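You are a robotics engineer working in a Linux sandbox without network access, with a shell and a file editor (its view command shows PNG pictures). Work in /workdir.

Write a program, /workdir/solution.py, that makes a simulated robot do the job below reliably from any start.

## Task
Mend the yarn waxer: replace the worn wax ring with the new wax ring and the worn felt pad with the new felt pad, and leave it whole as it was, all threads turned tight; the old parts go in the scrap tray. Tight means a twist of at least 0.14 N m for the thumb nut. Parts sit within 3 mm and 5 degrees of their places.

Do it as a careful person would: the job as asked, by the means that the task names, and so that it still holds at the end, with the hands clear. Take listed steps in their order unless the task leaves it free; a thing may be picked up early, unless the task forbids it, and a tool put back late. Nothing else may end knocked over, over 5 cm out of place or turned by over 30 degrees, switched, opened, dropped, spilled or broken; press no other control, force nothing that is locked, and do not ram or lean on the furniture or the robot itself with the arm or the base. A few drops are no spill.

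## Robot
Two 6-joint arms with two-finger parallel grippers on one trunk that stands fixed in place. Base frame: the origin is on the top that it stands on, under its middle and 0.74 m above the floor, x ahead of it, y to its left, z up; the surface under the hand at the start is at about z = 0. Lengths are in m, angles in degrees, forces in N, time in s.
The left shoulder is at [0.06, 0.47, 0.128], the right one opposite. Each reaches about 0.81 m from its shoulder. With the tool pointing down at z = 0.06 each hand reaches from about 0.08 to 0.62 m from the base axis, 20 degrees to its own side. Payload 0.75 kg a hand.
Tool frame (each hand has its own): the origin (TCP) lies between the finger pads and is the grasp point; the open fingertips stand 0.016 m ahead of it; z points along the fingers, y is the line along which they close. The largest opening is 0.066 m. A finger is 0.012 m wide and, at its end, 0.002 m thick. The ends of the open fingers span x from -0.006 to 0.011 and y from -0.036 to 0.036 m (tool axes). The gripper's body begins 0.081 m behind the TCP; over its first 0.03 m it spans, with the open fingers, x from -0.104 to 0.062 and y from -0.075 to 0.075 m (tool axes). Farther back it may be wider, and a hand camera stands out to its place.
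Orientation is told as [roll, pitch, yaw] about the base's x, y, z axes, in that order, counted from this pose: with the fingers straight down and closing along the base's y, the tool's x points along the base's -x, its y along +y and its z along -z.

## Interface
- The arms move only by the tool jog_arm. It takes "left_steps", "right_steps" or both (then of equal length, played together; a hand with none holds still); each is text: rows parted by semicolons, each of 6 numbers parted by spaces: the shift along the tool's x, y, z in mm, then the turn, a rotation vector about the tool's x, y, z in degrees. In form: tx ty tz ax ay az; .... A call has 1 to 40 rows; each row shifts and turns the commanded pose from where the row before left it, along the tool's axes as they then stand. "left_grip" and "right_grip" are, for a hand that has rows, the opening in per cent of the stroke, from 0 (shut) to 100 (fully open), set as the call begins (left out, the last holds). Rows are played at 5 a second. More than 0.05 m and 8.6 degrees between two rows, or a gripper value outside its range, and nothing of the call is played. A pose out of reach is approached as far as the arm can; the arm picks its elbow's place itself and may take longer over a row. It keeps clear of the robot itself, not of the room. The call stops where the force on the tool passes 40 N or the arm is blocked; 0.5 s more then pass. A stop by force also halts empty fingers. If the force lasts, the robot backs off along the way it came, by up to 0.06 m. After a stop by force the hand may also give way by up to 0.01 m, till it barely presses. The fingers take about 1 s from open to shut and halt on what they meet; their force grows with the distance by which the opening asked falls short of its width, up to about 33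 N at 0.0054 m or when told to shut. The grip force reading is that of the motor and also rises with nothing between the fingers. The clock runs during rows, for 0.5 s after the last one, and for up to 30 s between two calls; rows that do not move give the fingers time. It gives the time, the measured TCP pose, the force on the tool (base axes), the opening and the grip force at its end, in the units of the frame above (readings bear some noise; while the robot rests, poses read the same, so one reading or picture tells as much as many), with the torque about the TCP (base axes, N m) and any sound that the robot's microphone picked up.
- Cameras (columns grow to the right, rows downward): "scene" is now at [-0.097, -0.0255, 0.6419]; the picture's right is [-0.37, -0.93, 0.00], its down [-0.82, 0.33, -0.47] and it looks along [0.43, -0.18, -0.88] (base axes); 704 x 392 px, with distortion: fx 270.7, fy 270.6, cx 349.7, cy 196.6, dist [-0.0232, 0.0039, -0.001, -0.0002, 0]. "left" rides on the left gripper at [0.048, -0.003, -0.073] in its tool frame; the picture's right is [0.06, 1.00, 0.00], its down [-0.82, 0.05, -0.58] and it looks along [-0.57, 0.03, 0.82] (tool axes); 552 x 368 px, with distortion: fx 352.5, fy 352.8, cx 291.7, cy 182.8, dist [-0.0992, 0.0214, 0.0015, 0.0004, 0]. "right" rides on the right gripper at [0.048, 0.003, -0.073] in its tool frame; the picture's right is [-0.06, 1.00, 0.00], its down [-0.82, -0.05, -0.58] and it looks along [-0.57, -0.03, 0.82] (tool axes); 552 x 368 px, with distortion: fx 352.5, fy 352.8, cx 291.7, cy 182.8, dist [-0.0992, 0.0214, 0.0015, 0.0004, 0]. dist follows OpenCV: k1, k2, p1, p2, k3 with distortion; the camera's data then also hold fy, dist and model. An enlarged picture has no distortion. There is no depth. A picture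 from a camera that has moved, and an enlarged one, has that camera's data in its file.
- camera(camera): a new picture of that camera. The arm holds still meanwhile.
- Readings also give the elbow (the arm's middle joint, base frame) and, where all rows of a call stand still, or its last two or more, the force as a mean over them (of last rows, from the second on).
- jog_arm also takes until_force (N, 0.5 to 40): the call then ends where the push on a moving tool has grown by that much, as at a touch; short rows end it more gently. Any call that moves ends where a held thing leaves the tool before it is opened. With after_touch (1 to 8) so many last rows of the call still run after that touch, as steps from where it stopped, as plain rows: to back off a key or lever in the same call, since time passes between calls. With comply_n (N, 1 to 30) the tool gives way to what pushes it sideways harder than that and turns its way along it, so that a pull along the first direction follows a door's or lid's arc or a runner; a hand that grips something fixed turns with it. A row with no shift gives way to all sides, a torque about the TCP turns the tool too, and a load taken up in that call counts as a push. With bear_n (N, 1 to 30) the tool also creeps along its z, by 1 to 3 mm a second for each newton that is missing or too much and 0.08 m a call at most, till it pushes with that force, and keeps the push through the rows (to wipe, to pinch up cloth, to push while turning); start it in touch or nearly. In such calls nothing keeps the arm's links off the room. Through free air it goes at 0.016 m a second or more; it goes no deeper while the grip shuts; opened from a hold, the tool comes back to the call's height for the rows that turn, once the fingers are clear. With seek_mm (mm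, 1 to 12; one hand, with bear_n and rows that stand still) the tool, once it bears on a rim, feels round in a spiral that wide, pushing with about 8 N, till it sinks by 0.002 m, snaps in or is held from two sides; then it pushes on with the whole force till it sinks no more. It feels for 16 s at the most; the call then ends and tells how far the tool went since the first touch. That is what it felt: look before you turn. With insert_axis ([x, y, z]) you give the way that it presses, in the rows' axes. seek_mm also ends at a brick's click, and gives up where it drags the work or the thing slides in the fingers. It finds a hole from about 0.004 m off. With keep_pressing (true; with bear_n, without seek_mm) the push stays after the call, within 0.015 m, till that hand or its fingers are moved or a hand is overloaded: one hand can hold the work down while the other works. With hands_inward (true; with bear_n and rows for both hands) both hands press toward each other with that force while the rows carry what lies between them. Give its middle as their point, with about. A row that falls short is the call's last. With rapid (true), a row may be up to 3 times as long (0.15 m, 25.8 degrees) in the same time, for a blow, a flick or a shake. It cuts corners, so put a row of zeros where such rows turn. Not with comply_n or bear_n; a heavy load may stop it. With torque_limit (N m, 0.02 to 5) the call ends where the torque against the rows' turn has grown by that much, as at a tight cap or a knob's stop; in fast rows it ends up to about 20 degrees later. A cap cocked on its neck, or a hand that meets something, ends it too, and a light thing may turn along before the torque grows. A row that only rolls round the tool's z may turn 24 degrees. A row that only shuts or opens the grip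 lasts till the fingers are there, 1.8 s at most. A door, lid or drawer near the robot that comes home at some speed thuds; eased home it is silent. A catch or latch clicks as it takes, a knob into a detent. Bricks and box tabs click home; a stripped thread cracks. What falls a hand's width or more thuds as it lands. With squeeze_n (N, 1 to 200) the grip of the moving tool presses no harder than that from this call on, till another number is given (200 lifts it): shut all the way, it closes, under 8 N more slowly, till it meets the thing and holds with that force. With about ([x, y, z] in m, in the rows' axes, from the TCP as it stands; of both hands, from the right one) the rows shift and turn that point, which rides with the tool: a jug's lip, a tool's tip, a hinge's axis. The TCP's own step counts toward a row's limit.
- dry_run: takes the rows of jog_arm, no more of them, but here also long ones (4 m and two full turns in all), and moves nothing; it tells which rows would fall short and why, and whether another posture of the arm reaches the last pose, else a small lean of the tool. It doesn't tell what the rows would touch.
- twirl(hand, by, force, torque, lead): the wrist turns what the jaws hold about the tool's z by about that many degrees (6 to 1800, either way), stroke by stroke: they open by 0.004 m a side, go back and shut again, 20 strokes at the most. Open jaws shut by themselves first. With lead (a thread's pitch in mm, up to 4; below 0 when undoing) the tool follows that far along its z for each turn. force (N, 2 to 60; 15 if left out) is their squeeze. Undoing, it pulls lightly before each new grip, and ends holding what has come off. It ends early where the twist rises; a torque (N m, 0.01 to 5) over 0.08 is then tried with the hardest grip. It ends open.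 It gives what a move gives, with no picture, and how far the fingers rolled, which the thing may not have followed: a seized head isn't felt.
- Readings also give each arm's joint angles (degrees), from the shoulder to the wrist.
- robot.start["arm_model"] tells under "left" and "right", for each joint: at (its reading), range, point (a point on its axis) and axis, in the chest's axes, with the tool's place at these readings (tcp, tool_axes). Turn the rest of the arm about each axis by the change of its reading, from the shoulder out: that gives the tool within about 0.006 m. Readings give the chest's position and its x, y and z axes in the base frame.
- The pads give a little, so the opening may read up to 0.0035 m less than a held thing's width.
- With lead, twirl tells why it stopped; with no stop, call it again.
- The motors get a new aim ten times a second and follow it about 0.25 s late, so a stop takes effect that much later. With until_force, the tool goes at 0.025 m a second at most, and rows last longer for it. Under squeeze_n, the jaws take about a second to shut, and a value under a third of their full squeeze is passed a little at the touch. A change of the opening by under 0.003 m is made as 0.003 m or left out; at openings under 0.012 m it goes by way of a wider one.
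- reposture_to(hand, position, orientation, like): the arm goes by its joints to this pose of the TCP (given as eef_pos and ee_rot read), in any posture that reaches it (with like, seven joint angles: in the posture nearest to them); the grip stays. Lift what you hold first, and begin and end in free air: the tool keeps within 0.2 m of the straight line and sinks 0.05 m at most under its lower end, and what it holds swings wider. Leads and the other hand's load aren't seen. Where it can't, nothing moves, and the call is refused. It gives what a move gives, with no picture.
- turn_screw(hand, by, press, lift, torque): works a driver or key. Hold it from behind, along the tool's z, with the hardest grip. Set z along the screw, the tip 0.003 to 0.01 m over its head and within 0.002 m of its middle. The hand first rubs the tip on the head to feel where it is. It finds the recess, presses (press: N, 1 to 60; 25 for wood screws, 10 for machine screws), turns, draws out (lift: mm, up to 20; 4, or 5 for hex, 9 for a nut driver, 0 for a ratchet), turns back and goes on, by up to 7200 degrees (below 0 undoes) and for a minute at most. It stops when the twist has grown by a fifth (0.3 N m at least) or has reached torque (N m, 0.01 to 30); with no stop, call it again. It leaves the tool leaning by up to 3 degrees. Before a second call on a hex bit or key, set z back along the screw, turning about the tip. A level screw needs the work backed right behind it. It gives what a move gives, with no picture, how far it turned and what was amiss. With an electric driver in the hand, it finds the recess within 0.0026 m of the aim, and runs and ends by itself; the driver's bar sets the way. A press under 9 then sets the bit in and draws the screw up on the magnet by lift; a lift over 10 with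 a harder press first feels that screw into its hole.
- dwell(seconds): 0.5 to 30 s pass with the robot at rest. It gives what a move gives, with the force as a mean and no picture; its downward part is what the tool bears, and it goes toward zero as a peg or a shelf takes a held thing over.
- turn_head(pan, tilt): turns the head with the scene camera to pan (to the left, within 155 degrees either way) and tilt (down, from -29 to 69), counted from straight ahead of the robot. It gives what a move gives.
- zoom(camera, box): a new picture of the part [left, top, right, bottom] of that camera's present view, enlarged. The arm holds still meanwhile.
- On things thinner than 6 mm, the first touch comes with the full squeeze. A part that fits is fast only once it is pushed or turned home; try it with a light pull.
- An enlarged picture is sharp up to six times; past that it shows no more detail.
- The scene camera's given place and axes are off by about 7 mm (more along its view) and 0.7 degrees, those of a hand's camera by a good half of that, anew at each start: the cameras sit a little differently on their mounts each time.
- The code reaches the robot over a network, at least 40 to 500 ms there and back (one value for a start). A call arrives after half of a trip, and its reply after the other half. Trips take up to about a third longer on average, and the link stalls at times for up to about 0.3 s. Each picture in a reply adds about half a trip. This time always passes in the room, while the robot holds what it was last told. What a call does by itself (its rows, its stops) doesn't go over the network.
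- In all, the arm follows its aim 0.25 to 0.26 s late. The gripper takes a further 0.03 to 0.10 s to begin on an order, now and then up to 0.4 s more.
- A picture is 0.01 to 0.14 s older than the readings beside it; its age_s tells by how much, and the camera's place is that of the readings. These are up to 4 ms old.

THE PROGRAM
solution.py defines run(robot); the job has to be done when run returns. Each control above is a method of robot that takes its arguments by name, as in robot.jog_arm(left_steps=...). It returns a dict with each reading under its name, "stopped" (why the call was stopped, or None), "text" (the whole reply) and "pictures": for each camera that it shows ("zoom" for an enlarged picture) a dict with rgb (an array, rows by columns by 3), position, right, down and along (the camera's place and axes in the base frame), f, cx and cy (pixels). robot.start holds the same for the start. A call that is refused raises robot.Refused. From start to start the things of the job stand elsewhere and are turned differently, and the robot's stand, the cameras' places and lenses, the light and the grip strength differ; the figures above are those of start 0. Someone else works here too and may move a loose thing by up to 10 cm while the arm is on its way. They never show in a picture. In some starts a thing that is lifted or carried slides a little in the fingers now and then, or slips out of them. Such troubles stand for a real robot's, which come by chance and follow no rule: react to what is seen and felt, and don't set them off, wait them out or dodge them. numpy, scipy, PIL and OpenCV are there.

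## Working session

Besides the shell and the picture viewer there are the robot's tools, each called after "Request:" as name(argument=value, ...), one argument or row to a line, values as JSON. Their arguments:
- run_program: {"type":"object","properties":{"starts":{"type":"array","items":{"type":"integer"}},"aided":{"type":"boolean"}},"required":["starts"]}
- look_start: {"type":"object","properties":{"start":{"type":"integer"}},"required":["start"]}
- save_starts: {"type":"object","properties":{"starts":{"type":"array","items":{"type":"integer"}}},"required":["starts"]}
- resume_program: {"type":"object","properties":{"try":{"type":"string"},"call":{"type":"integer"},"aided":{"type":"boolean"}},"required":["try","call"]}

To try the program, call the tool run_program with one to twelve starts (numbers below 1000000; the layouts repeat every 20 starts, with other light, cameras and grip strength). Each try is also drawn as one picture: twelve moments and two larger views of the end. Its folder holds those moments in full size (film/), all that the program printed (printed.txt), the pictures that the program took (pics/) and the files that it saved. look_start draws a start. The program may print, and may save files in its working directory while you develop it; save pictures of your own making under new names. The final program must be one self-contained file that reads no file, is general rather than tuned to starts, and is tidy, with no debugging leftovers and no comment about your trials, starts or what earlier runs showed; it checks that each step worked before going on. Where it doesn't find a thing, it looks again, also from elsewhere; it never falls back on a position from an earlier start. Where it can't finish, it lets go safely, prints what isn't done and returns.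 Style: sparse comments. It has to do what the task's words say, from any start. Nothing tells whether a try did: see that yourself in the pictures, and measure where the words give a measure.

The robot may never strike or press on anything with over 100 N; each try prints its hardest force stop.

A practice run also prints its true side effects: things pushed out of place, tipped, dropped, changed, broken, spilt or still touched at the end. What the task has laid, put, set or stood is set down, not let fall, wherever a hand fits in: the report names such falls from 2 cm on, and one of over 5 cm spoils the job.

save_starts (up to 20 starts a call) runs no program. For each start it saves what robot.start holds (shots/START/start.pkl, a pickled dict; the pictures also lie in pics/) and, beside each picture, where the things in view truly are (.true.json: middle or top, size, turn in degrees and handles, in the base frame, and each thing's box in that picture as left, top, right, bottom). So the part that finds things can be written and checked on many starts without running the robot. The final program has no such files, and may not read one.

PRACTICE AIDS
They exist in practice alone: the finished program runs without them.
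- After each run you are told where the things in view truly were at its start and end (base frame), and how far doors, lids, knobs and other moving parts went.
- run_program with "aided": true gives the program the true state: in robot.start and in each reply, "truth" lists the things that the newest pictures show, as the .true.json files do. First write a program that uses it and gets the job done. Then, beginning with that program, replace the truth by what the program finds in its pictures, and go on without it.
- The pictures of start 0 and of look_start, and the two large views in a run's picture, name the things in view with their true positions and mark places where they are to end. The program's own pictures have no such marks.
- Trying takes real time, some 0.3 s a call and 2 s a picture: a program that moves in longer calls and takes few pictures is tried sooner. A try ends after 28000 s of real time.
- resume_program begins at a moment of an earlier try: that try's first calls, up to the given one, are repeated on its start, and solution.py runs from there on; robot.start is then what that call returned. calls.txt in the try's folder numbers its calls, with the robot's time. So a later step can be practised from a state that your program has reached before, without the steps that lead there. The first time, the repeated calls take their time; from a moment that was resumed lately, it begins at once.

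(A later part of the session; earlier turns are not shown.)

```bash
cd /workdir && grep -B8 -A3 -E 'SHORT|TROUBLE' runs/054_start103/log.txt | cut -c1-260 | head -120
```

```text
   #148 r [   3.4    0.5 -118.     0.     0.1    0.3]  p [  45.5 -131.8  155. ] F [ 0.3  1.2 -3.4] tz 0.03 w 60.1/0.0  
        miss [ 0.8 -0.2 -1.4] lag [0.2, -1.15, -0.2, -0.03, -0.09] s [ 0.8 -1.  -1.   0.4  1. ]
scrap worn felt pad (after #148)
fetch worn felt pad  (after #148)
pick right worn felt pad  (after #148)
   #149 r [-87.7  50.3   5.1  -1.7  -1.   67.1]  p [ -59.8 -134.1  156. ] F [ 2.1 -4.9 -0.7] tz 0.04 w 60.1/0.0  
        miss [ 0.4 -0.4  0.3] lag [0.28, 0.05, -0.11, 0.09, -0.53] s [ 1.   1.  -1.   1.  -0.6]
   #150 r [-27.6 -81.2  -3.6  -0.1  -1.1  98.4] {'right_grip': 100.0} p [ -55.5 -132.2  155.5] F [-0.4  0.3  0.7] tz 0.01 w 65.9/0.0  
SHORT 150 ed as far as the arm can: row 2 (row 2: the arm would meet the robot's body; short by 0.006 m and 6.0 degrees)
        miss [-89.3   3.4  -0.9] lag [-0.0, 0.0, -0.0, 0.0, 0.0] s [0. 0. 0. 0. 0.]
   #151 r [-32.6 -74.7  -2.2  -0.2  -0.8  91.3] {'right_grip': 100.0} p [ -55.3 -132.1  155.4] F [-0.2  0.7  0.1] tz 0.02 w 65.9/0.1  
        miss [-89.1   3.5  -1. ] lag [-2.5, -2.5, 2.5, -0.22, -1.17] s [-1.  -1.   1.  -0.9 -1. ]
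   #152 r [-11.5 -10.3  78.1   0.4  -0.    4.5] {'until_force': 20} p [ -55.3 -132.1  155.4] F [-0.6  0.8  0.7] tz -0.01 w 65.9/0.0  
SHORT 152 hed as far as the arm can: row 1 (row 1: the arm would meet the robot's body; short by 0.01 m and 1.0 degrees)
        miss [-89.1   3.5  71.4] lag [0.0, 0.0, -0.0, 0.0, 0.0] s [0. 0. 0. 0. 0.]
   #153 r [-32.8 -74.   77.4   0.4   0.3  91.1] {'until_force': 20} p [ -55.2 -132.1  155.5] F [-0.4  0.5  0.4] tz 0.00 w 65.9/0.1  
SHORT 153 ed as far as the arm can: row 1 (row 1: the arm would meet the robot's body; short by 0.003 m and 2.0 degrees)
        miss [-89.    3.5  71.5] lag [0.0, 0.0, -0.0, -0.0, 0.0] s [0. 0. 0. 0. 0.]
   #154 r [-32.7 -73.9  77.5   0.4   0.3  91.1] {'until_force': 20} p [ -55.2 -132.1  155.5] F [-0.2 -0.1  0.6] tz 0.04 w 65.9/0.0  
SHORT 154 ed as far as the arm can: row 1 (row 1: the arm would meet the robot's body; short by 0.003 m and 2.0 degrees)
        miss [-89.    3.5  71.5] lag [0.0, 0.0, -0.0, -0.0, 0.0] s [0. 0. 0. 0. 0.]
   #155 r [-32.7 -73.9  77.5   0.4   0.3  91.1] {'until_force': 20} p [ -55.2 -132.1  155.5] F [-0.4  0.4  0.3] tz 0.01 w 65.9/0.1  
SHORT 155 ed as far as the arm can: row 2 (row 2: the arm would meet the robot's body; short by 0.003 m and 2.0 degrees)
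        miss [-89.    3.5  71.5] lag [0.0, 0.0, -0.0, -0.0, 0.0] s [0. 0. 0. 0. 0.]
   #156 r [-32.7 -73.9  77.5   0.4   0.3  91.1] {'until_force': 20} p [ -55.2 -132.1  155.5] F [-0.8  0.7  0.2] tz -0.01 w 65.9/0.0  
SHORT 156 ed as far as the arm can: row 1 (row 1: the arm would meet the robot's body; short by 0.003 m and 2.0 degrees)
        miss [-89.    3.5  71.5] lag [0.0, 0.0, -0.0, -0.0, 0.0] s [0. 0. 0. 0. 0.]
   #157 r [-32.7 -73.9  77.5   0.4   0.3  91.1] {'until_force': 20} p [ -55.2 -132.1  155.5] F [-0.7  1.2  0. ] tz -0.05 w 65.9/0.1  
SHORT 157 ed as far as the arm can: row 1 (row 1: the arm would meet the robot's body; short by 0.003 m and 2.0 degrees)
        miss [-89.    3.5  71.5] lag [-0.0, 0.0, -0.0, 0.0, 0.0] s [0. 0. 0. 0. 0.]
TROUBLE the right arm doesn't follow (after #157)
recover worn felt pad (after #157)
survey (after #157)
   #158 r [  80.  -417.1  -54.3   -0.4   -0.2  106.3]  p [ 294.5 -471.5  203.6] F [-3.   0.8 -1.6] tz 0.02 w 65.9/0.1  
--
spot worn felt pad  (after #160)
   #161 zoom {'camera': 'scene', 'box': [375, 241, 428, 292]}
  find[161] identify worn felt pad 6 score 1.04 at [  52.1 -131.5   12.1] moved [-1.7 -0.4 12.1] tilt 1 -true [2.  0.5 2.6]
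  find[161] identify worn felt pad 66 score 1.13 at [  51.7 -131.1   14.4] moved [-2.1 -1.5  4.6] tilt 3 -true [1.5 1.  4.9]
scrap worn felt pad (after #161)
fetch worn felt pad  (after #161)
pick right worn felt pad  (after #161)
   #162 r [ 232.8 -135.1   49.7   -2.3    0.5  179.3] {'right_grip': 100.0} p [ 151.1 -262.   179.2] F [-0.8 -4.8 -2.3] tz 0.02 w 65.9/0.0  
SHORT 162 r as the arm can: row 17 (row 17: joint 6 at its end (1 is at the shoulder); short by 0.017 m and 7.0 degrees)
        miss [  83.8 -129.9   23.3] lag [0.0, 0.0, -0.0, -0.0, 0.0] s [0. 0. 0. 0. 0.]
   #163 r [   9.  -147.7   24.2   -2.5   -0.8   69.1] {'right_grip': 100.0} p [ 151.3 -261.4  178.5] F [-1.1 -3.6 -1.9] tz 0.01 w 65.9/0.1  
SHORT 163 far as the arm can: row 1 (row 1: joint 6 at its end (1 is at the shoulder); short by 0.004 m and 1.0 degrees)
        miss [  84.  -129.4   22.6] lag [0.0, 0.0, -0.0, -0.0, 0.0] s [0. 0. 0. 0. 0.]
   #164 r [   8.7 -147.3   23.5   -2.5   -0.8   69.2] {'right_grip': 100.0} p [ 152.  -260.7  178.8] F [-1.6 -2.9 -0.7] tz 0.03 w 65.9/0.1  
SHORT 164 far as the arm can: row 1 (row 1: joint 6 at its end (1 is at the shoulder); short by 0.004 m and 1.0 degrees)
        miss [  84.7 -128.7   22.9] lag [-0.0, 0.0, -0.0, 0.0, -0.0] s [0. 0. 0. 0. 0.]
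   #165 r [   7.  -147.5   24.1   -2.6   -0.7   68.8] {'right_grip': 100.0} p [ 152.4 -260.6  178.6] F [-3.  -2.7 -0.9] tz -0.05 w 65.9/0.1  
SHORT 165 far as the arm can: row 1 (row 1: joint 6 at its end (1 is at the shoulder); short by 0.004 m and 1.0 degrees)
        miss [  85.1 -128.6   22.7] lag [0.0, 0.0, -0.0, -0.0, 0.0] s [0. 0. 0. 0. 0.]
   #166 r [   6.1 -147.9   24.2   -2.7   -0.7   68.7] {'right_grip': 100.0} p [ 152.6 -260.2  178.3] F [-1.3 -3.2 -1.1] tz -0.03 w 65.9/0.0  
SHORT 166 far as the arm can: row 1 (row 1: joint 6 at its end (1 is at the shoulder); short by 0.004 m and 1.0 degrees)
        miss [  85.3 -128.2   22.4] lag [0.0, 0.0, -0.0, -0.0, 0.0] s [0. 0. 0. 0. 0.]
   #167 r [   5.9 -147.5   23.7   -2.7   -0.5   68.5] {'right_grip': 100.0} p [ 153.1 -259.9  178.5] F [-1.5 -1.8 -0.9] tz -0.01 w 65.9/0.0  
SHORT 167 far as the arm can: row 1 (row 1: joint 6 at its end (1 is at the shoulder); short by 0.004 m and 1.0 degrees)
        miss [  85.8 -127.9   22.6] lag [0.0, -0.0, 0.0, 0.0, 0.0] s [0. 0. 0. 0. 0.]
TROUBLE the right arm doesn't follow (after #167)
recover worn felt pad (after #167)
survey (after #167)
   #168 r [-106.5   64.1  -15.7    0.1   -2.3  -56. ]  p [ 228.6 -361.5  192. ] F [1.8 1.6 0.5] tz 0.01 w 65.9/0.0  
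--
  tray[188] True [ 217.5 -342.5] -true [-0.5  2.5]
set_down right  (after #188)
   #189 r [-59.6 -30.7   2.3   0.9   0.6 -67.9]  p [ 193.6 -333.1  153.3] F [-1.8 -1.  -1.1] tz -0.01 w 27.7/4.5  
        miss [-0.5  1.3 -2.4] lag [-0.19, -0.18, -0.17, -0.6, 0.11] s [-1.  1. -1. -1. -1.]
   #190 r [0. 0. 0. 0. 0. 0.] {'right_grip': 90.77} p [ 194.8 -332.6  153.6] F [-1.9 -1.3 -1.8] tz -0.02 w 59.6/0.0   SOUND heard: thud
   #191 r [0. 0. 0. 0. 0. 0.] {'right_grip': 0.0} p [ 195.3 -332.3  154.4] F [-0.1 -0.3 -1.1] tz 0.00 w 0.0/10.4  
   #192 r [-22.8  -7.   -2.4   2.2   2.5 -30.4]  p [ 212.6 -317.5  156.4] F [-2.4 -2.5 -2.2] tz -0.01 w 0.0/11.0  
        miss [-1.1 -0.8  0.5] lag [0.17, -0.04, 0.02, -0.61, 0.01] s [ 1.   1.  -1.  -1.  -0.9]
TROUBLE the worn felt pad slipped out of the fingers (after #192)
recover worn felt pad (after #192)
   #193 r [0. 0. 0. 0. 0. 0.] {'right_grip': 66.11} p [ 213.  -317.5  157.1] F [-1.5 -1.6 -0.6] tz -0.03 w 43.8/0.1  
survey (after #193)
--
   #252 r [-47.4 -23.9   4.5   1.7   0.4 -27.7]  p [ 163.6 -341.3  158.5] F [0.8 1.  1.6] tz -0.02 w 36.4/15.6  
        miss [ 0.9 -0.6  0.2] lag [-0.1, 0.29, 0.05, 0.07, -0.11] s [-1.   1.   0.5 -1.  -1. ]
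   #253 r [-30.7 -42.3  -0.6  -0.6  -0.9 -27.4]  p [ 202.5 -374.   155. ] F [-2.7 -2.1 -1.7] tz -0.04 w 36.3/14.6  
        miss [-1.8 -0.2 -0.8] lag [-0.07, 0.29, -0.76, -0.07, -0.39] s [-1.  1. -1. -1. -1.]
   #254 r [0. 0. 0. 0. 0. 0.] {'right_grip': 90.77} p [ 203.7 -373.9  154.8] F [-2.8 -1.  -1.6] tz 0.00 w 60.2/0.2   SOUND heard: thud
   #255 r [0. 0. 0. 0. 0. 0.] {'right_grip': 0.0} p [ 204.4 -373.4  155.1] F [-1.5 -1.  -1.7] tz 0.00 w 0.0/16.6  
   #256 r [ -7.4   4.7  -0.6  -0.8  -0.3 -11.5]  p [ 207.  -366.2  155.8] F [-2.9 -1.6 -1.9] tz 0.00 w 0.0/16.8  
        miss [-1.3  0.6  0. ] lag [0.26, 0.05, -0.6, 0.0, -0.33] s [ 1.  1. -1.  1. -1.]
TROUBLE the worn wax ring slipped out of the fingers (after #256)
recover worn wax ring (after #256)
   #257 r [0. 0. 0. 0. 0. 0.] {'right_grip': 75.64} p [ 208.1 -365.3  156.5] F [-1.5 -2.2 -2.2] tz 0.00 w 50.3/0.1  
survey (after #257)
```

```bash
cd /workdir && wc -l src/*.py && cat src/a_geom.py src/b_arm.py
```

```text
  105 src/a_geom.py
  137 src/b_arm.py
   41 src/c_shapes.py
  196 src/d_vision.py
   58 src/e_calib.py
   97 src/f_table.py
  142 src/g_parts.py
  194 src/h_hand.py
  174 src/i_bench.py
  192 src/j_handling.py
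  370 src/k_job.py
 1706 total
"""Mend the yarn waxer: swap its wax ring and felt pad, and put it together again."""
from functools import cached_property, lru_cache
from itertools import product
from operator import itemgetter

import cv2
import numpy as np
from scipy.spatial.transform import Rotation

MM = 0.001
DEG = np.pi / 180
UP = np.array([0.0, 0.0, 1.0])
FINGERS_DOWN = np.diag([-1.0, 1.0, -1.0])
first = itemgetter(0)


class Trouble(Exception):
    """A step did not work."""


def pose(R, t):
    T = np.eye(4)
    T[:3, :3], T[:3, 3] = R, t
    return T


def inv(T):
    return pose(T[:3, :3].T, -T[:3, :3].T @ T[:3, 3])


def apply(T, points):
    return np.asarray(points, float) @ T[:3, :3].T + T[:3, 3]


def turn(vector):
    return Rotation.from_rotvec(vector).as_matrix()


def rotvec(R):
    return Rotation.from_matrix(R).as_rotvec()


def norm(v):
    return float(np.linalg.norm(v))


def unit(v):
    return np.asarray(v, float) / (norm(v) + 1e-12)


def skew(v):
    return np.cross(np.eye(3), v)


def nudged(T, twist):
    """T turned about its own origin by twist[3:] and shifted by twist[:3], in the outer axes."""
    return pose(turn(twist[3:]) @ T[:3, :3], T[:3, 3] + twist[:3])


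def twist_to(T, goal):
    return np.r_[goal[:3, 3] - T[:3, 3], rotvec(goal[:3, :3] @ T[:3, :3].T)]


def shifted(T, shift):
    return pose(T[:3, :3], T[:3, 3] + shift)


def turned(T, point, vector):
    """T turned about a point."""
    return pose(turn(vector), point) @ shifted(T, -point)


def at_height(T, z):
    return shifted(T, (z - T[2, 3]) * UP)


def upright(position, yaw=0.0):
    return pose(turn(yaw * UP), position)


def hand_pose(position, yaw, pitch=0.0):
    return pose(turn(yaw * UP) @ FINGERS_DOWN @ turn([0, pitch, 0]), position)


def yaw_of(T):
    return float(np.arctan2(-T[0, 1], T[1, 1]))


def tilt_of(T, axis=UP):
    return float(np.arccos(np.clip(T[:3, 2] @ axis, -1, 1)))


def swing(a, b):
    """The shortest turn that takes direction a to direction b, as a rotation vector."""
    axis = np.cross(a, b)
    return unit(axis) * np.arctan2(norm(axis), np.dot(a, b))


def heading(yaw):
    return np.array([np.cos(yaw), np.sin(yaw), 0.0])


def wrap(angle, period=2 * np.pi):
    return (angle + period / 2) % period - period / 2

JOINTS = [0, 1, 3, 4, 5, 6]
FELL_SHORT = "out of reach"


class Kinematics:
    def __init__(self, start, side):
        model, chest = start["arm_model"][side], np.array(start["chest position"])
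        self.home = np.radians(model["at"])[JOINTS]
        self.points = np.array(model["point"])[JOINTS] + chest
        self.axes = np.array([unit(model["axis"][j]) for j in JOINTS])
        R = Rotation.from_matrix(np.array(model["tool_axes"]).T).as_matrix()
        self.tool = pose(R, model["tcp"] + chest)
        self.shoulder, self.wrist = self.points[1], apply(inv(self.tool), self.points[4])
        self.span = norm(self.points[2] - self.points[1]) + norm(self.points[4] - self.points[2])

    def links(self, q):
        T, axes, points = np.eye(4), [], []
        for axis, point, R in zip(self.axes, self.points, turn(self.axes * (q - self.home)[:, None])):
            axes.append(T[:3, :3] @ axis)
            points.append(apply(T, point))
            T = T @ pose(R, point - R @ point)
        return T @ self.tool, np.array(axes), np.array(points)

    def forward(self, q):
        """The tool's pose and its Jacobian."""
        T, axes, points = self.links(q)
        return T, np.vstack([np.cross(axes, T[:3, 3] - points).T, axes.T])

    def solve(self, goal, q):
        q = np.array(q, float)
        for _ in range(40):
            T, J = self.forward(q)
            step = np.linalg.solve(J.T @ J + 1e-6 * np.eye(6), J.T @ twist_to(T, goal))
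            size = abs(step).max()
            q += step * min(1.0, 0.3 / (size + 1e-12))
            if size < 1e-6:
                break
        return q


class Arm:
    """An arm whose readings are off by joint offsets and whose joints stick within a band round their aim."""
    STROKE = 0.0661
    LEVERS = np.array([0.45, 0.45, 0.35, 0.2, 0.2, 0.02])
    BANDS = np.array([0.17, 0.62, 0.42, 0.25, 0.22, 0.2]) * DEG

    def __init__(self, robot, side, error):
        self.robot, self.side, self.error = robot, side, error
        self.chain = Kinematics(robot.start, side)
        self.note(robot.start)
        self.aim, self.strain = self.read, np.zeros(6)

    def note(self, reply):
        R = Rotation.from_euler("xyz", reply[self.side + "_ee_rot"], degrees=True).as_matrix()
        self.read = pose(R @ FINGERS_DOWN, reply[self.side + "_eef_pos"])
        self.q = self.chain.solve(self.read, np.radians(reply[self.side + "_joint angles"])[JOINTS])
        self.width = reply[self.side + "_gripper_width"]
        self.force = np.array(reply[self.side + "_ft_force"])
        self.twist = float(np.dot(reply[self.side + "_wrist_torque"], self.read[:3, 2]))

    @property
    def pose(self):
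        """Where the hand truly is."""
        return self.chain.forward(self.q + self.error[:6])[0] @ nudged(np.eye(4), self.error[6:])

    @property
    def lag(self):
        return np.clip(self.chain.solve(self.aim, self.q) - self.q, -2.5 * DEG, 2.5 * DEG)

    def joints_for(self, goal):
        return self.chain.solve(goal @ inv(nudged(np.eye(4), self.error[6:])), self.q) - self.error[:6]

    def joint_way(self, start, q):
        """How the joints run at the end of a straight way from the pose start to q."""
        T, J = self.chain.forward(q)
        return np.linalg.solve(J.T @ J + 1e-6 * np.eye(6), J.T @ twist_to(start, T))

    def bearing(self, point):
        return np.arctan2(*(point - self.chain.shoulder)[1::-1])

    def roll_at(self, T):
        return wrap(yaw_of(T) - self.bearing(apply(T, self.chain.wrist)))

    def reaches(self, T):
        """Tells whether the hand can be at T with the wrist bent, since a straight wrist winds up and locks."""
        palm, wrist = apply(T, [-0.07 * UP, self.chain.wrist]) - self.chain.shoulder
        roll, out = abs(self.roll_at(T)), norm(wrist[:2])
        nearest = 0.155 if roll < 30 * DEG or T[2, 3] > 0.14 else 0.19
        if min(norm(palm[:2]), out) < nearest or norm(wrist) > self.chain.span - 0.014 or roll > 150 * DEG:
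            return False
        slope = np.arctan2(wrist[2], out) - np.arccos(norm(wrist) / self.chain.span)
        forearm, under = (np.cos(a) * unit(wrist * [1, 1, 0]) + np.sin(a) * UP for a in (slope, slope - 90 * DEG))
        return forearm @ T[:3, 2] > np.cos(100 * DEG) and under @ T[:3, 2] > np.sin(18 * DEG)

    def command(self, aim, step=0.03, spin=7 * DEG, rest=0, opening=None, **options):
        """Moves the commanded pose straight to aim, and returns why it stopped short, if it did."""
        twist = twist_to(self.aim, aim)
        count = int(np.clip(np.ceil(max(norm(twist[:3]) / step, norm(twist[3:]) / spin)), 1, 40 - rest))
        rows, T = [], self.aim
        for _ in range(count):
            rows.append(np.r_[twist[:3] @ T[:3, :3] / MM, twist[3:] @ T[:3, :3] / DEG] / count)
            T = nudged(T, twist / count)
        rows += [np.zeros(6)] * rest
        options[self.side + "_steps"] = "; ".join(" ".join("%.4f" % v for v in row) for row in rows)
        if opening is not None:
            options[self.side + "_grip"] = float(np.clip(100 * opening / self.STROKE, 0, 100))
        before, lag = self.read, self.lag
        reply = self.robot.jog_arm(**options)
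        self.note(reply)
        stopped = reply["stopped"] or (FELL_SHORT if FELL_SHORT in reply["text"] else "")
        if stopped:
            self.aim, self.strain = self.read, np.zeros(6)
        else:
            self.aim, went = aim, self.joint_way(before, self.q)
            self.strain = np.clip(self.strain + (self.lag - lag) / self.BANDS + went / (0.4 * DEG), -1, 1)
        return stopped

    def move(self, goal, **options):
        """Heads for goal. The aim of a joint that has to set off or turn back first crosses that joint's band."""
        q = self.joints_for(goal)
        way = self.joint_way(self.read, q)
        share = np.clip(abs(way) * self.LEVERS / (2.5 * MM), 0, 1)
        lead = self.lag + share * (np.sign(way) - self.strain) * self.BANDS - 0.3 * (1 - share) * (q - self.q)
        return self.command(self.chain.forward(q + lead)[0], **options)

    def settle(self, goal, within):
        for _ in range(3):
            if norm(twist_to(self.pose, goal) * [1, 1, 1, 0.06, 0.06, 0.02]) > within:
                self.move(goal)

    def roll(self, angle, advance=0.0, **options):
        """Turns the last joint alone, while the hand goes along its axis by advance."""
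        steps = int(np.ceil(abs(angle) / (170 * DEG)))
        for _ in range(steps):
            stopped = self.command(self.aim @ upright(advance / steps * UP, angle / steps), **options)
            if stopped:
                return stopped
```

```bash
cd /workdir && cat src/h_hand.py src/i_bench.py
```

```text
SAFE_HEIGHT = 0.155
YAWS = np.arange(-180, 180, 15) * DEG


def backed(T, up, back=0.0):
    return T @ upright([back, 0, -up])


def lifted_clear(T, opening, floor):
    """The hand's pose T, raised as far as it takes to keep the fingers off the floor."""
    return shifted(T, max(0, floor - apply(T, np.vstack(fingers(opening)))[:, 2].min()) * UP)


class Hand(Arm):
    """An arm with its camera and the part that it holds.

    hold is that part's pose in the tool frame. pitch is the lean with which the hand takes parts by choice.
    """
    BODY = hand_underside(Arm.STROKE)

    def __init__(self, robot, side, error):
        super().__init__(robot, side, error)
        self.told_mount = self.mount = inv(self.read) @ View(robot.start["pictures"][side]).pose
        self.part, self.hold, self.pitch = None, None, 0.0
        self.room = Room(np.zeros(CELLS.shape[:2]))

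    def camera(self):
        return self.pose @ self.mount

    def picture(self):
        view = View(self.robot.camera(camera=self.side)["pictures"][self.side])
        self.read = view.pose @ inv(self.told_mount)
        self.q = self.chain.solve(self.read, self.q)
        view.pose = self.camera()
        return view

    def calibrate(self):
        mount, share = find_mount(self.picture(), self.pose, self.width)
        if share > 0.6:
            self.mount = mount
        return share > 0.85

    def look(self):
        """A view with the fingers and the held part screened off, from which that part's hold is measured anew."""
        view = self.picture()
        for finger in fingers(self.width + (2 * MM if self.part else 0)):
            view.screen(apply(self.pose, finger))
        if self.part:
            self.measure_hold(view)
            view.screen(apply(self.pose @ self.hold, self.part.solid))
        return view

    def measure_hold(self, view):
        part, T = self.part, self.pose @ self.hold
        poses = [turned(shifted(T, sunk * self.pose[:3, 2]), part.middle(T), pitch * self.pose[:3, 1])
                 for sunk, pitch in product([0, -5 * MM, 5 * MM], np.radians([0, -15, 15, -30, 30]))]
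        slid = part.find(view, poses, 8 * MM, 5 * MM, 4 * MM, 8 * DEG)
        kept = part.find(view, [T], 2 * MM, 2 * MM, 1.5 * MM, 2 * DEG)
        score, T = slid if slid[0] > kept[0] + (0.4 if part.faint else 0.12) else kept
        if score > SEEN:
            self.hold = inv(self.pose) @ T

    def holds_squarely(self):
        x, _, z = self.hold[:3, 3]
        tilt = tilt_of(hand_pose(np.zeros(3), 0, self.pitch) @ self.hold)
        return tilt < 12 * DEG and abs(x) < 0.01 and -2 * MM < z - TIPS < self.part.height

    def check_hold(self):
        part = self.part
        if part and self.width < 1.2 * part.radius:
            self.part = None
            raise Trouble("the %s slipped out of the fingers" % part.name)

    def solids(self):
        """Convex solids that hold the hand and the arm."""
        elbow, wrist = self.chain.links(self.q)[2][[2, 4]]
        ball = slab(0.055, 0.055, -0.055, 0.055, 0.03)
        hand = np.vstack([self.BODY, grid(0.085, 0.075, -0.14, 0.1) - [0.02, 0, 0]])
        return [apply(self.pose, hand)] + [np.vstack([ball + a, ball + b]) for a, b in (
            (wrist, apply(self.pose, -0.14 * UP)), (wrist, elbow), (elbow, self.chain.shoulder))]

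    def step(self, goal, **options):
        """Heads for goal, minding the held part. Tells whether the hand met something."""
        for _ in range(6):
            stopped = self.move(goal, **options)
            self.check_hold()
            if stopped == FELL_SHORT:
                options.update(step=0.003, spin=2 * DEG)
            elif "left the tool" not in stopped:
                return bool(stopped)
        if norm(twist_to(self.pose, goal)[:3]) > 5 * MM:
            raise Trouble("the %s arm doesn't follow" % self.side)
        return False

    def go(self, goal, **options):
        if goal[2, 3] < min(SAFE_HEIGHT, self.pose[2, 3]) - 5 * MM:
            options.update(until_force=20, step=0.01)
        for _ in range(2):
            if not self.step(goal, **options) or norm(twist_to(self.pose, goal)[:3]) < 4 * MM:
                return
            options = dict(until_force=15, step=0.01)
        raise Trouble("the %s hand met something on its way" % self.side)

    def glide(self, goal, up, heights, force=12):
        """Goes along up, each step making good the last one's miss, till it touches. Tells whether it did.

        The joints' friction stops calls too, so a stop counts only where a second try gets no further.
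        """
        way = up * np.sign(twist_to(self.pose, goal)[:3] @ up + heights[-1])
        for height in heights:
            aim, left, stopped = shifted(goal, height * up), np.inf, True
            aim = shifted(aim, max(0, twist_to(aim, self.pose)[:3] @ way) * way)
            while stopped and left > 1.5 * MM:
                stopped = self.step(aim, step=0.005, until_force=force)
                before, left = left, twist_to(self.pose, aim)[:3] @ way
                if self.force @ way < -force or (stopped and left > before - 1.5 * MM):
                    return True
        return False

    def rise(self):
        if self.pose[2, 3] < SAFE_HEIGHT - 8 * MM:
            self.go(at_height(self.pose, SAFE_HEIGHT), step=0.02)

    def clearance(self, *poses):
        """The room that the hand has on straight ways through these poses."""
        way = [nudged(a, share * twist_to(a, b)) for a, b in zip(poses, poses[1:]) for share in np.linspace(0, 1, 7)]
        return np.mean([min(4, self.room.around(apply(T, self.BODY))) for T in way or poses])

    def travel(self, goal, **options):
        """Goes up, across and round what stands tall, and down to goal."""
        self.rise()
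        start, above = self.pose, at_height(goal, max(goal[2, 3], SAFE_HEIGHT))
        rolls = [self.roll_at(start), self.roll_at(above)]
        points = (start[:3, 3] + above[:3, 3]) / 2 - np.outer([0, 0.05, 0.1], [1, 0, 0])
        vias = [hand_pose(point, self.bearing(point) + np.mean(rolls)) for point in points]
        vias = vias[:1] + [T for T in vias[1:] if self.reaches(T)]
        choice = np.argmax([self.clearance(start, T, above) - 0.3 * i for i, T in enumerate(vias)])
        if choice or abs(rolls[1] - rolls[0]) > 90 * DEG:
            self.go(vias[choice])
        self.go(above, **options)
        if above[2, 3] > goal[2, 3] + MM:
            self.go(goal)

    def withdraw(self):
        goal = hand_pose([0.3, self.chain.shoulder[1], 0.21], 0)
        if norm(twist_to(self.pose, goal)[:3]) > 0.02:
            self.travel(goal)

    def visit(self, target, back, side=0.0):
        """Looks at target from about that far short of it, and from that far round to the side."""
        def vantage(far, angle):
            yaw = self.bearing(target) + side + angle
            T = at_height(hand_pose(target - far * heading(yaw), yaw), SAFE_HEIGHT + 4 * MM)
            cost = 40 * (far - back) + abs(angle) + 40 * max(0, abs(T[1, 3]) - 0.5)
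            return (self.clearance(T) - cost if self.reaches(T) else -np.inf), T
        merit, T = max((vantage(*choice) for choice in product(back + np.arange(0, 0.25, 0.02), YAWS)), key=first)
        if merit == -np.inf:
            raise Trouble("the %s hand can't get near enough to look" % self.side)
        self.travel(T, opening=None if self.part else self.STROKE)
        return self.look()

    def shut(self, squeeze):
        for _ in range(2):
            if not self.command(self.aim, rest=4 if squeeze < 8 else 2, opening=0, squeeze_n=squeeze):
                return

    def grip(self, part):
        """Shuts the fingers on the part. Felt has to give a little, but not so much that its hole closes."""
        for attempt, share in enumerate((1, 1.15, 0.95, 1.3, 1.6)):
            if attempt:
                self.open(2 * part.radius + (6 + attempt) * MM)
            self.shut(share * part.squeeze)
            dent = 2 * part.radius - self.width
            if not part.soft or 1.7 * MM < dent < part.squeeze * (2.1 + attempt / 2) * MM:
                break
            if dent < 0:  # The fingertips are dragging on the table.
                self.move(shifted(self.pose, 1 * MM * UP))
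        if not -2 * MM < dent < (11 if part.soft else 6) * MM:
            raise Trouble("the fingers missed the %s" % part.name)

    def open(self, opening):
        self.part = None
        self.command(self.aim, rest=1, opening=opening)

    def relax(self):
        """Takes back any push or pull, or the hand would spring as it opens."""
        self.command(self.read)
        self.strain = np.zeros(6)

    def let_go(self):
        self.relax()
        self.open(2 * self.part.radius + 0.012)
        self.go(backed(self.pose, 0.02), step=0.01)
        self.rise()
class Bench:
    """What lies where on the table, as the cameras tell it.

    stack holds the heights of the parts on the spindle, loose the poses of those that lie about.
    """
    AREA = grid(0.26, 0.52, 0) + [0.3, -0.05, 0]

    def __init__(self, robot):
        self.robot, self.calibration = robot, Calibration()
        self.hands = [Hand(robot, side, self.calibration.errors[side]) for side in ("right", "left")]
        self.right, self.left = self.hands
        white = [[-0.32, -0.5, -0.45], [-0.08, -0.2, 1.2]]
        self.lower_disc = Part("lower disc", 48, 9, 35, white)
        self.old_ring = Part("worn wax ring", 38, 16, 44, [[-0.05, -0.05, -1.1], [0.16, 0.28, -0.2]], seen=0.27)
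        self.disc = Part("porcelain disc", 48, 9, 60, white)
        self.old_pad = Part("worn felt pad", 31.7, 9, 69, [[-0.3, -0.5, -1.7], [0, -0.15, -0.45]], 0.4, 3.5, faint=True)
        self.weight = Part("brass weight", 34, 16, 78, [[-0.05, 0.6, -2], [0.45, 2.2, 1]], squeeze=200)
        self.nut = Nut("thumb nut", 30, 19, 96, [[-0.35, -0.6, -3.5], [0.03, -0.12, -0.8]], bevel=2.1, squeeze=200)
        self.ring = Part("new wax ring", 38, 16, 44, [[-0.35, 0.22, -0.7], [0.1, 1, 1.2]])
        self.pad = Part("new felt pad", 31.7, 9, 69, [[0.4, -0.7, -2.6], [1.8, -0.1, -0.2]], bevel=0.4, squeeze=1.8)
        built = (self.lower_disc, self.old_ring, self.disc, self.old_pad, self.weight, self.nut)
        self.stack, self.loose = {part: part.seat for part in built}, {}
        self.head = self.overview = self.close_up = None
        self.waxer = self.tray = self.board = self.wood = self.tall = None

    def aim_head(self, pan, tilt):
        self.robot.turn_head(pan=pan, tilt=tilt)
        self.head = View(self.robot.camera(camera="scene")["pictures"]["scene"])
        self.head.told = self.head.pose

    def from_head(self, view):
        return nudged(view.told, self.calibration.errors["scene"])

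    def zoom(self, points):
        """An enlarged view of these points from the head."""
        self.head.pose = self.from_head(self.head)
        uv = self.head.pixels(points)
        low = np.clip(uv.min(0), 0, self.head.size - 30)
        high = np.clip(uv.max(0), low + 30, self.head.size)
        view = View(self.robot.zoom(camera="scene", box=[int(v) for v in (*low, *high)])["pictures"]["zoom"])
        view.told = view.pose
        view.pose = self.from_head(view)
        for solid in self.right.solids() + self.left.solids():
            view.screen(solid)
        return view

    def sight(self, view, camera):
        T = self.calibration.sight(view, camera, self.stack)
        if T is not None:
            self.waxer = T
            view.screen(apply(T, SPINDLE))
        return T is not None

    def sight_waxer(self, hand, view):
        """Measures the waxer in a hand's view. Tells whether it is about where it was."""
        self.calibration.loosen_waxer(0.7 * MM, 0.4 * DEG)
        return self.sight(view, hand.camera)

    def survey(self):
        """Finds the waxer, the board, the tray, the bare wood and whatever stands tall. Tells whether it could."""
        view = self.overview = self.zoom(self.AREA)
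        T, score = find_rectangle(from_above(view, greenness(view), PLATE_TOP), PLATE_HALF)
        if score < 0.45:
            return False
        self.calibration.place_waxer(T)
        self.close_up = self.zoom(apply(T, slab(0.13, 0.07, 0, 0.06, 0.01)))
        if not self.sight(self.close_up, lambda: self.from_head(self.close_up)):
            return False
        view.pose = self.from_head(view)
        known = cells_in(self.waxer, PLATE_HALF + 5 * MM)
        self.board, _ = find_rectangle(np.where(known, -1, from_above(view, greyness(view), BOARD_TOP)), BOARD_HALF)
        known |= cells_in(self.board, BOARD_HALF + 5 * MM)
        self.tray, score = find_rectangle(np.where(known, -1, from_above(view, greyness(view), TRAY_RIM)), TRAY_HALF)
        known |= cells_in(self.tray, TRAY_HALF + 15 * MM)
        wood = from_above(view, woodness(view), 0)
        self.wood = wood > 0
        self.tall = rising_outward((wood < 0) & ~known)
        self.right.room = self.left.room = self.room()
        return score > 0.35

    def sight_tray(self, view):
        """Measures the tray in a hand's view. Tells whether it is about where it was."""
        evidence = from_above(view, greyness(view), TRAY_RIM) * ~cells_in(self.waxer, PLATE_HALF + 0.02)
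        yaws = [np.arctan2(self.tray[1, 0], self.tray[0, 0])]
        near, far = (find_rectangle(evidence, TRAY_HALF, cells_near(self.tray[:3, 3], r), yaws) for r in (0.006, 0.03))
        T, score = far if far[1] > near[1] + 0.05 else near
        found = score > 0.7 * max(0.3, (evidence != 0)[cells_in(T, TRAY_HALF + 0.014)].mean())
        if found:
            self.tray = T
        return found

    def on_spindle(self, height, yaw=0.0):
        return upright(apply(self.waxer, height * UP), yaw)

    def in_tray(self, part):
        if part not in self.loose:
            return False
        place = apply(inv(self.tray), part.middle(self.loose[part]))
        return (abs(place[:2]) < TRAY_HALF - 0.6 * part.radius).all() and tilt_of(self.loose[part]) < 12 * DEG

    def floor(self, part=None):
        """The heights of the surfaces on which a part can lie."""
        heights = np.zeros(CELLS.shape[:2], np.float32)
        heights[cells_in(self.board, BOARD_HALF)] = BOARD_TOP
        heights[cells_in(self.tray, TRAY_HALF)] = TRAY_FLOOR
        heights[cells_in(self.waxer, PLATE_HALF)] = PLATE_TOP
        if part is self.old_pad and self.disc in self.loose:
            heights[cells_near(self.loose[self.disc][:3, 3], self.disc.radius)] += self.disc.height
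        return heights

    def heights(self, but=None, spindle=True):
        heights = np.maximum(self.floor(), self.tall)
        rim = cells_in(self.tray, TRAY_HALF + 3 * MM) & ~cells_in(self.tray, TRAY_HALF - 8 * MM)
        things = [(rim, TRAY_RIM), (cells_near(np.zeros(2), 0.06), 0.06), (cells_near(np.zeros(2), 0.03), 1)]
        things += [(cells_near(hand.chain.shoulder, 0.085), 0.14) for hand in self.hands]
        things += [(cells_near(apply(self.waxer, [x, 0, 0]), 0.015), 0.072) for x in (-0.085, 0.085)]
        things += [(cells_near(self.waxer[:3, 3], 0.025), 0.122)] * spindle
        things += [(cells_near(part.middle(T), part.radius), apply(T, part.solid)[:, 2].max() + 3 * MM)
                   for part, T in self.loose.items() if part is not but]
        for cells, height in things:
            heights[cells] = np.maximum(heights[cells], height)
        return heights

    def room(self, but=None, spindle=True):
        return Room(self.heights(but, spindle))

    def forget(self, part):
        self.stack.pop(part, None)
        self.loose.pop(part, None)

    def find_on_spindle(self, view, part):
        """Tells whether the part is on the spindle, and notes how high."""
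        poses = [self.on_spindle(height) for height in np.arange(part.seat, STUD_TOP - 2 * MM, 3 * MM)]
        score, T = part.find(view, poses, 1 * MM, 0.6 * MM, 3 * MM, 1.5 * DEG)
        if score > SEEN:
            self.forget(part)
            self.stack[part] = apply(inv(self.waxer), T[:3, 3])[2]
        return score > SEEN

    def identify(self, view, part, point, radius):
        """The score and pose of the part, looked for within radius of point. A slant is doubted without a prop."""
        floor, spot = self.floor(part), point * [1, 1, 0]
        levels = levels_near(floor, point, radius + 0.01)
        flat = [part.resting(spot + (level + rise) * UP) for level in levels for rise in (0, -5 * MM, 5 * MM)]
        flat = part.find(view, flat, radius, radius, 4 * MM, 1 * DEG)
        leaning = [part.resting(spot + floor[cell_of(point)] / 2 * UP, lean) for lean in part.LEANS]
        leaning = part.find(view, leaning, radius, radius, radius, 8 * DEG)
        tilt, props = tilt_of(leaning[1]), levels_near(self.heights(but=part), leaning[1][:3, 3], part.radius + 0.012)
        doubt = 0.08 if tilt > 60 * DEG or len(props) > 1 else 0.35
        score, T = leaning if leaning[0] > flat[0] + doubt and tilt > 7 * DEG else flat
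        lowest = apply(T, part.solid)[:, 2].min()
        afloat = max(0, levels[0] - lowest - 9 * MM, lowest - levels[-1] - 9 * MM)
        return score - 50 * afloat, T

    def vacant(self, part, point):
        """Tells whether the part could lie at point: clear of the robot's feet, what stands tall and other parts."""
        taken = [(np.zeros(3), 0.065)] + [(hand.chain.shoulder, 0.125) for hand in self.hands]
        taken += [(other.middle(T), 0.02) for other, T in self.loose.items()
                  if other is not part and (part, other) != (self.old_pad, self.disc)]
        return self.tall[cell_of(point)] < 0.06 and all(norm((point - p)[:2]) > radius for p, radius in taken)

    def likely_places(self, view, part):
        """Where, of all that the view shows of the table, things look most like the part."""
        floor, found, places = self.floor(part), [], []
        for point in CELLS[24::24, ::24].reshape(-1, 2):
            T = upright([*point, floor[cell_of(point)]])
            if view.shows(T[:3, 3], -20) and self.tall[cell_of(point)] < 0.15:
                found.append(part.search(view, T, 0.035))
        for _, T in sorted(found, key=first, reverse=True):
            sight = part.middle(T) - view.pose[:3, 3]
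            point = part.middle(T) + sight * (floor[cell_of(T[:3, 3])] - T[2, 3]) / sight[2]
            if self.vacant(part, point) and all(norm((point - p)[:2]) > 0.02 for p in places):
                places.append(point)
        return places[:5]
```

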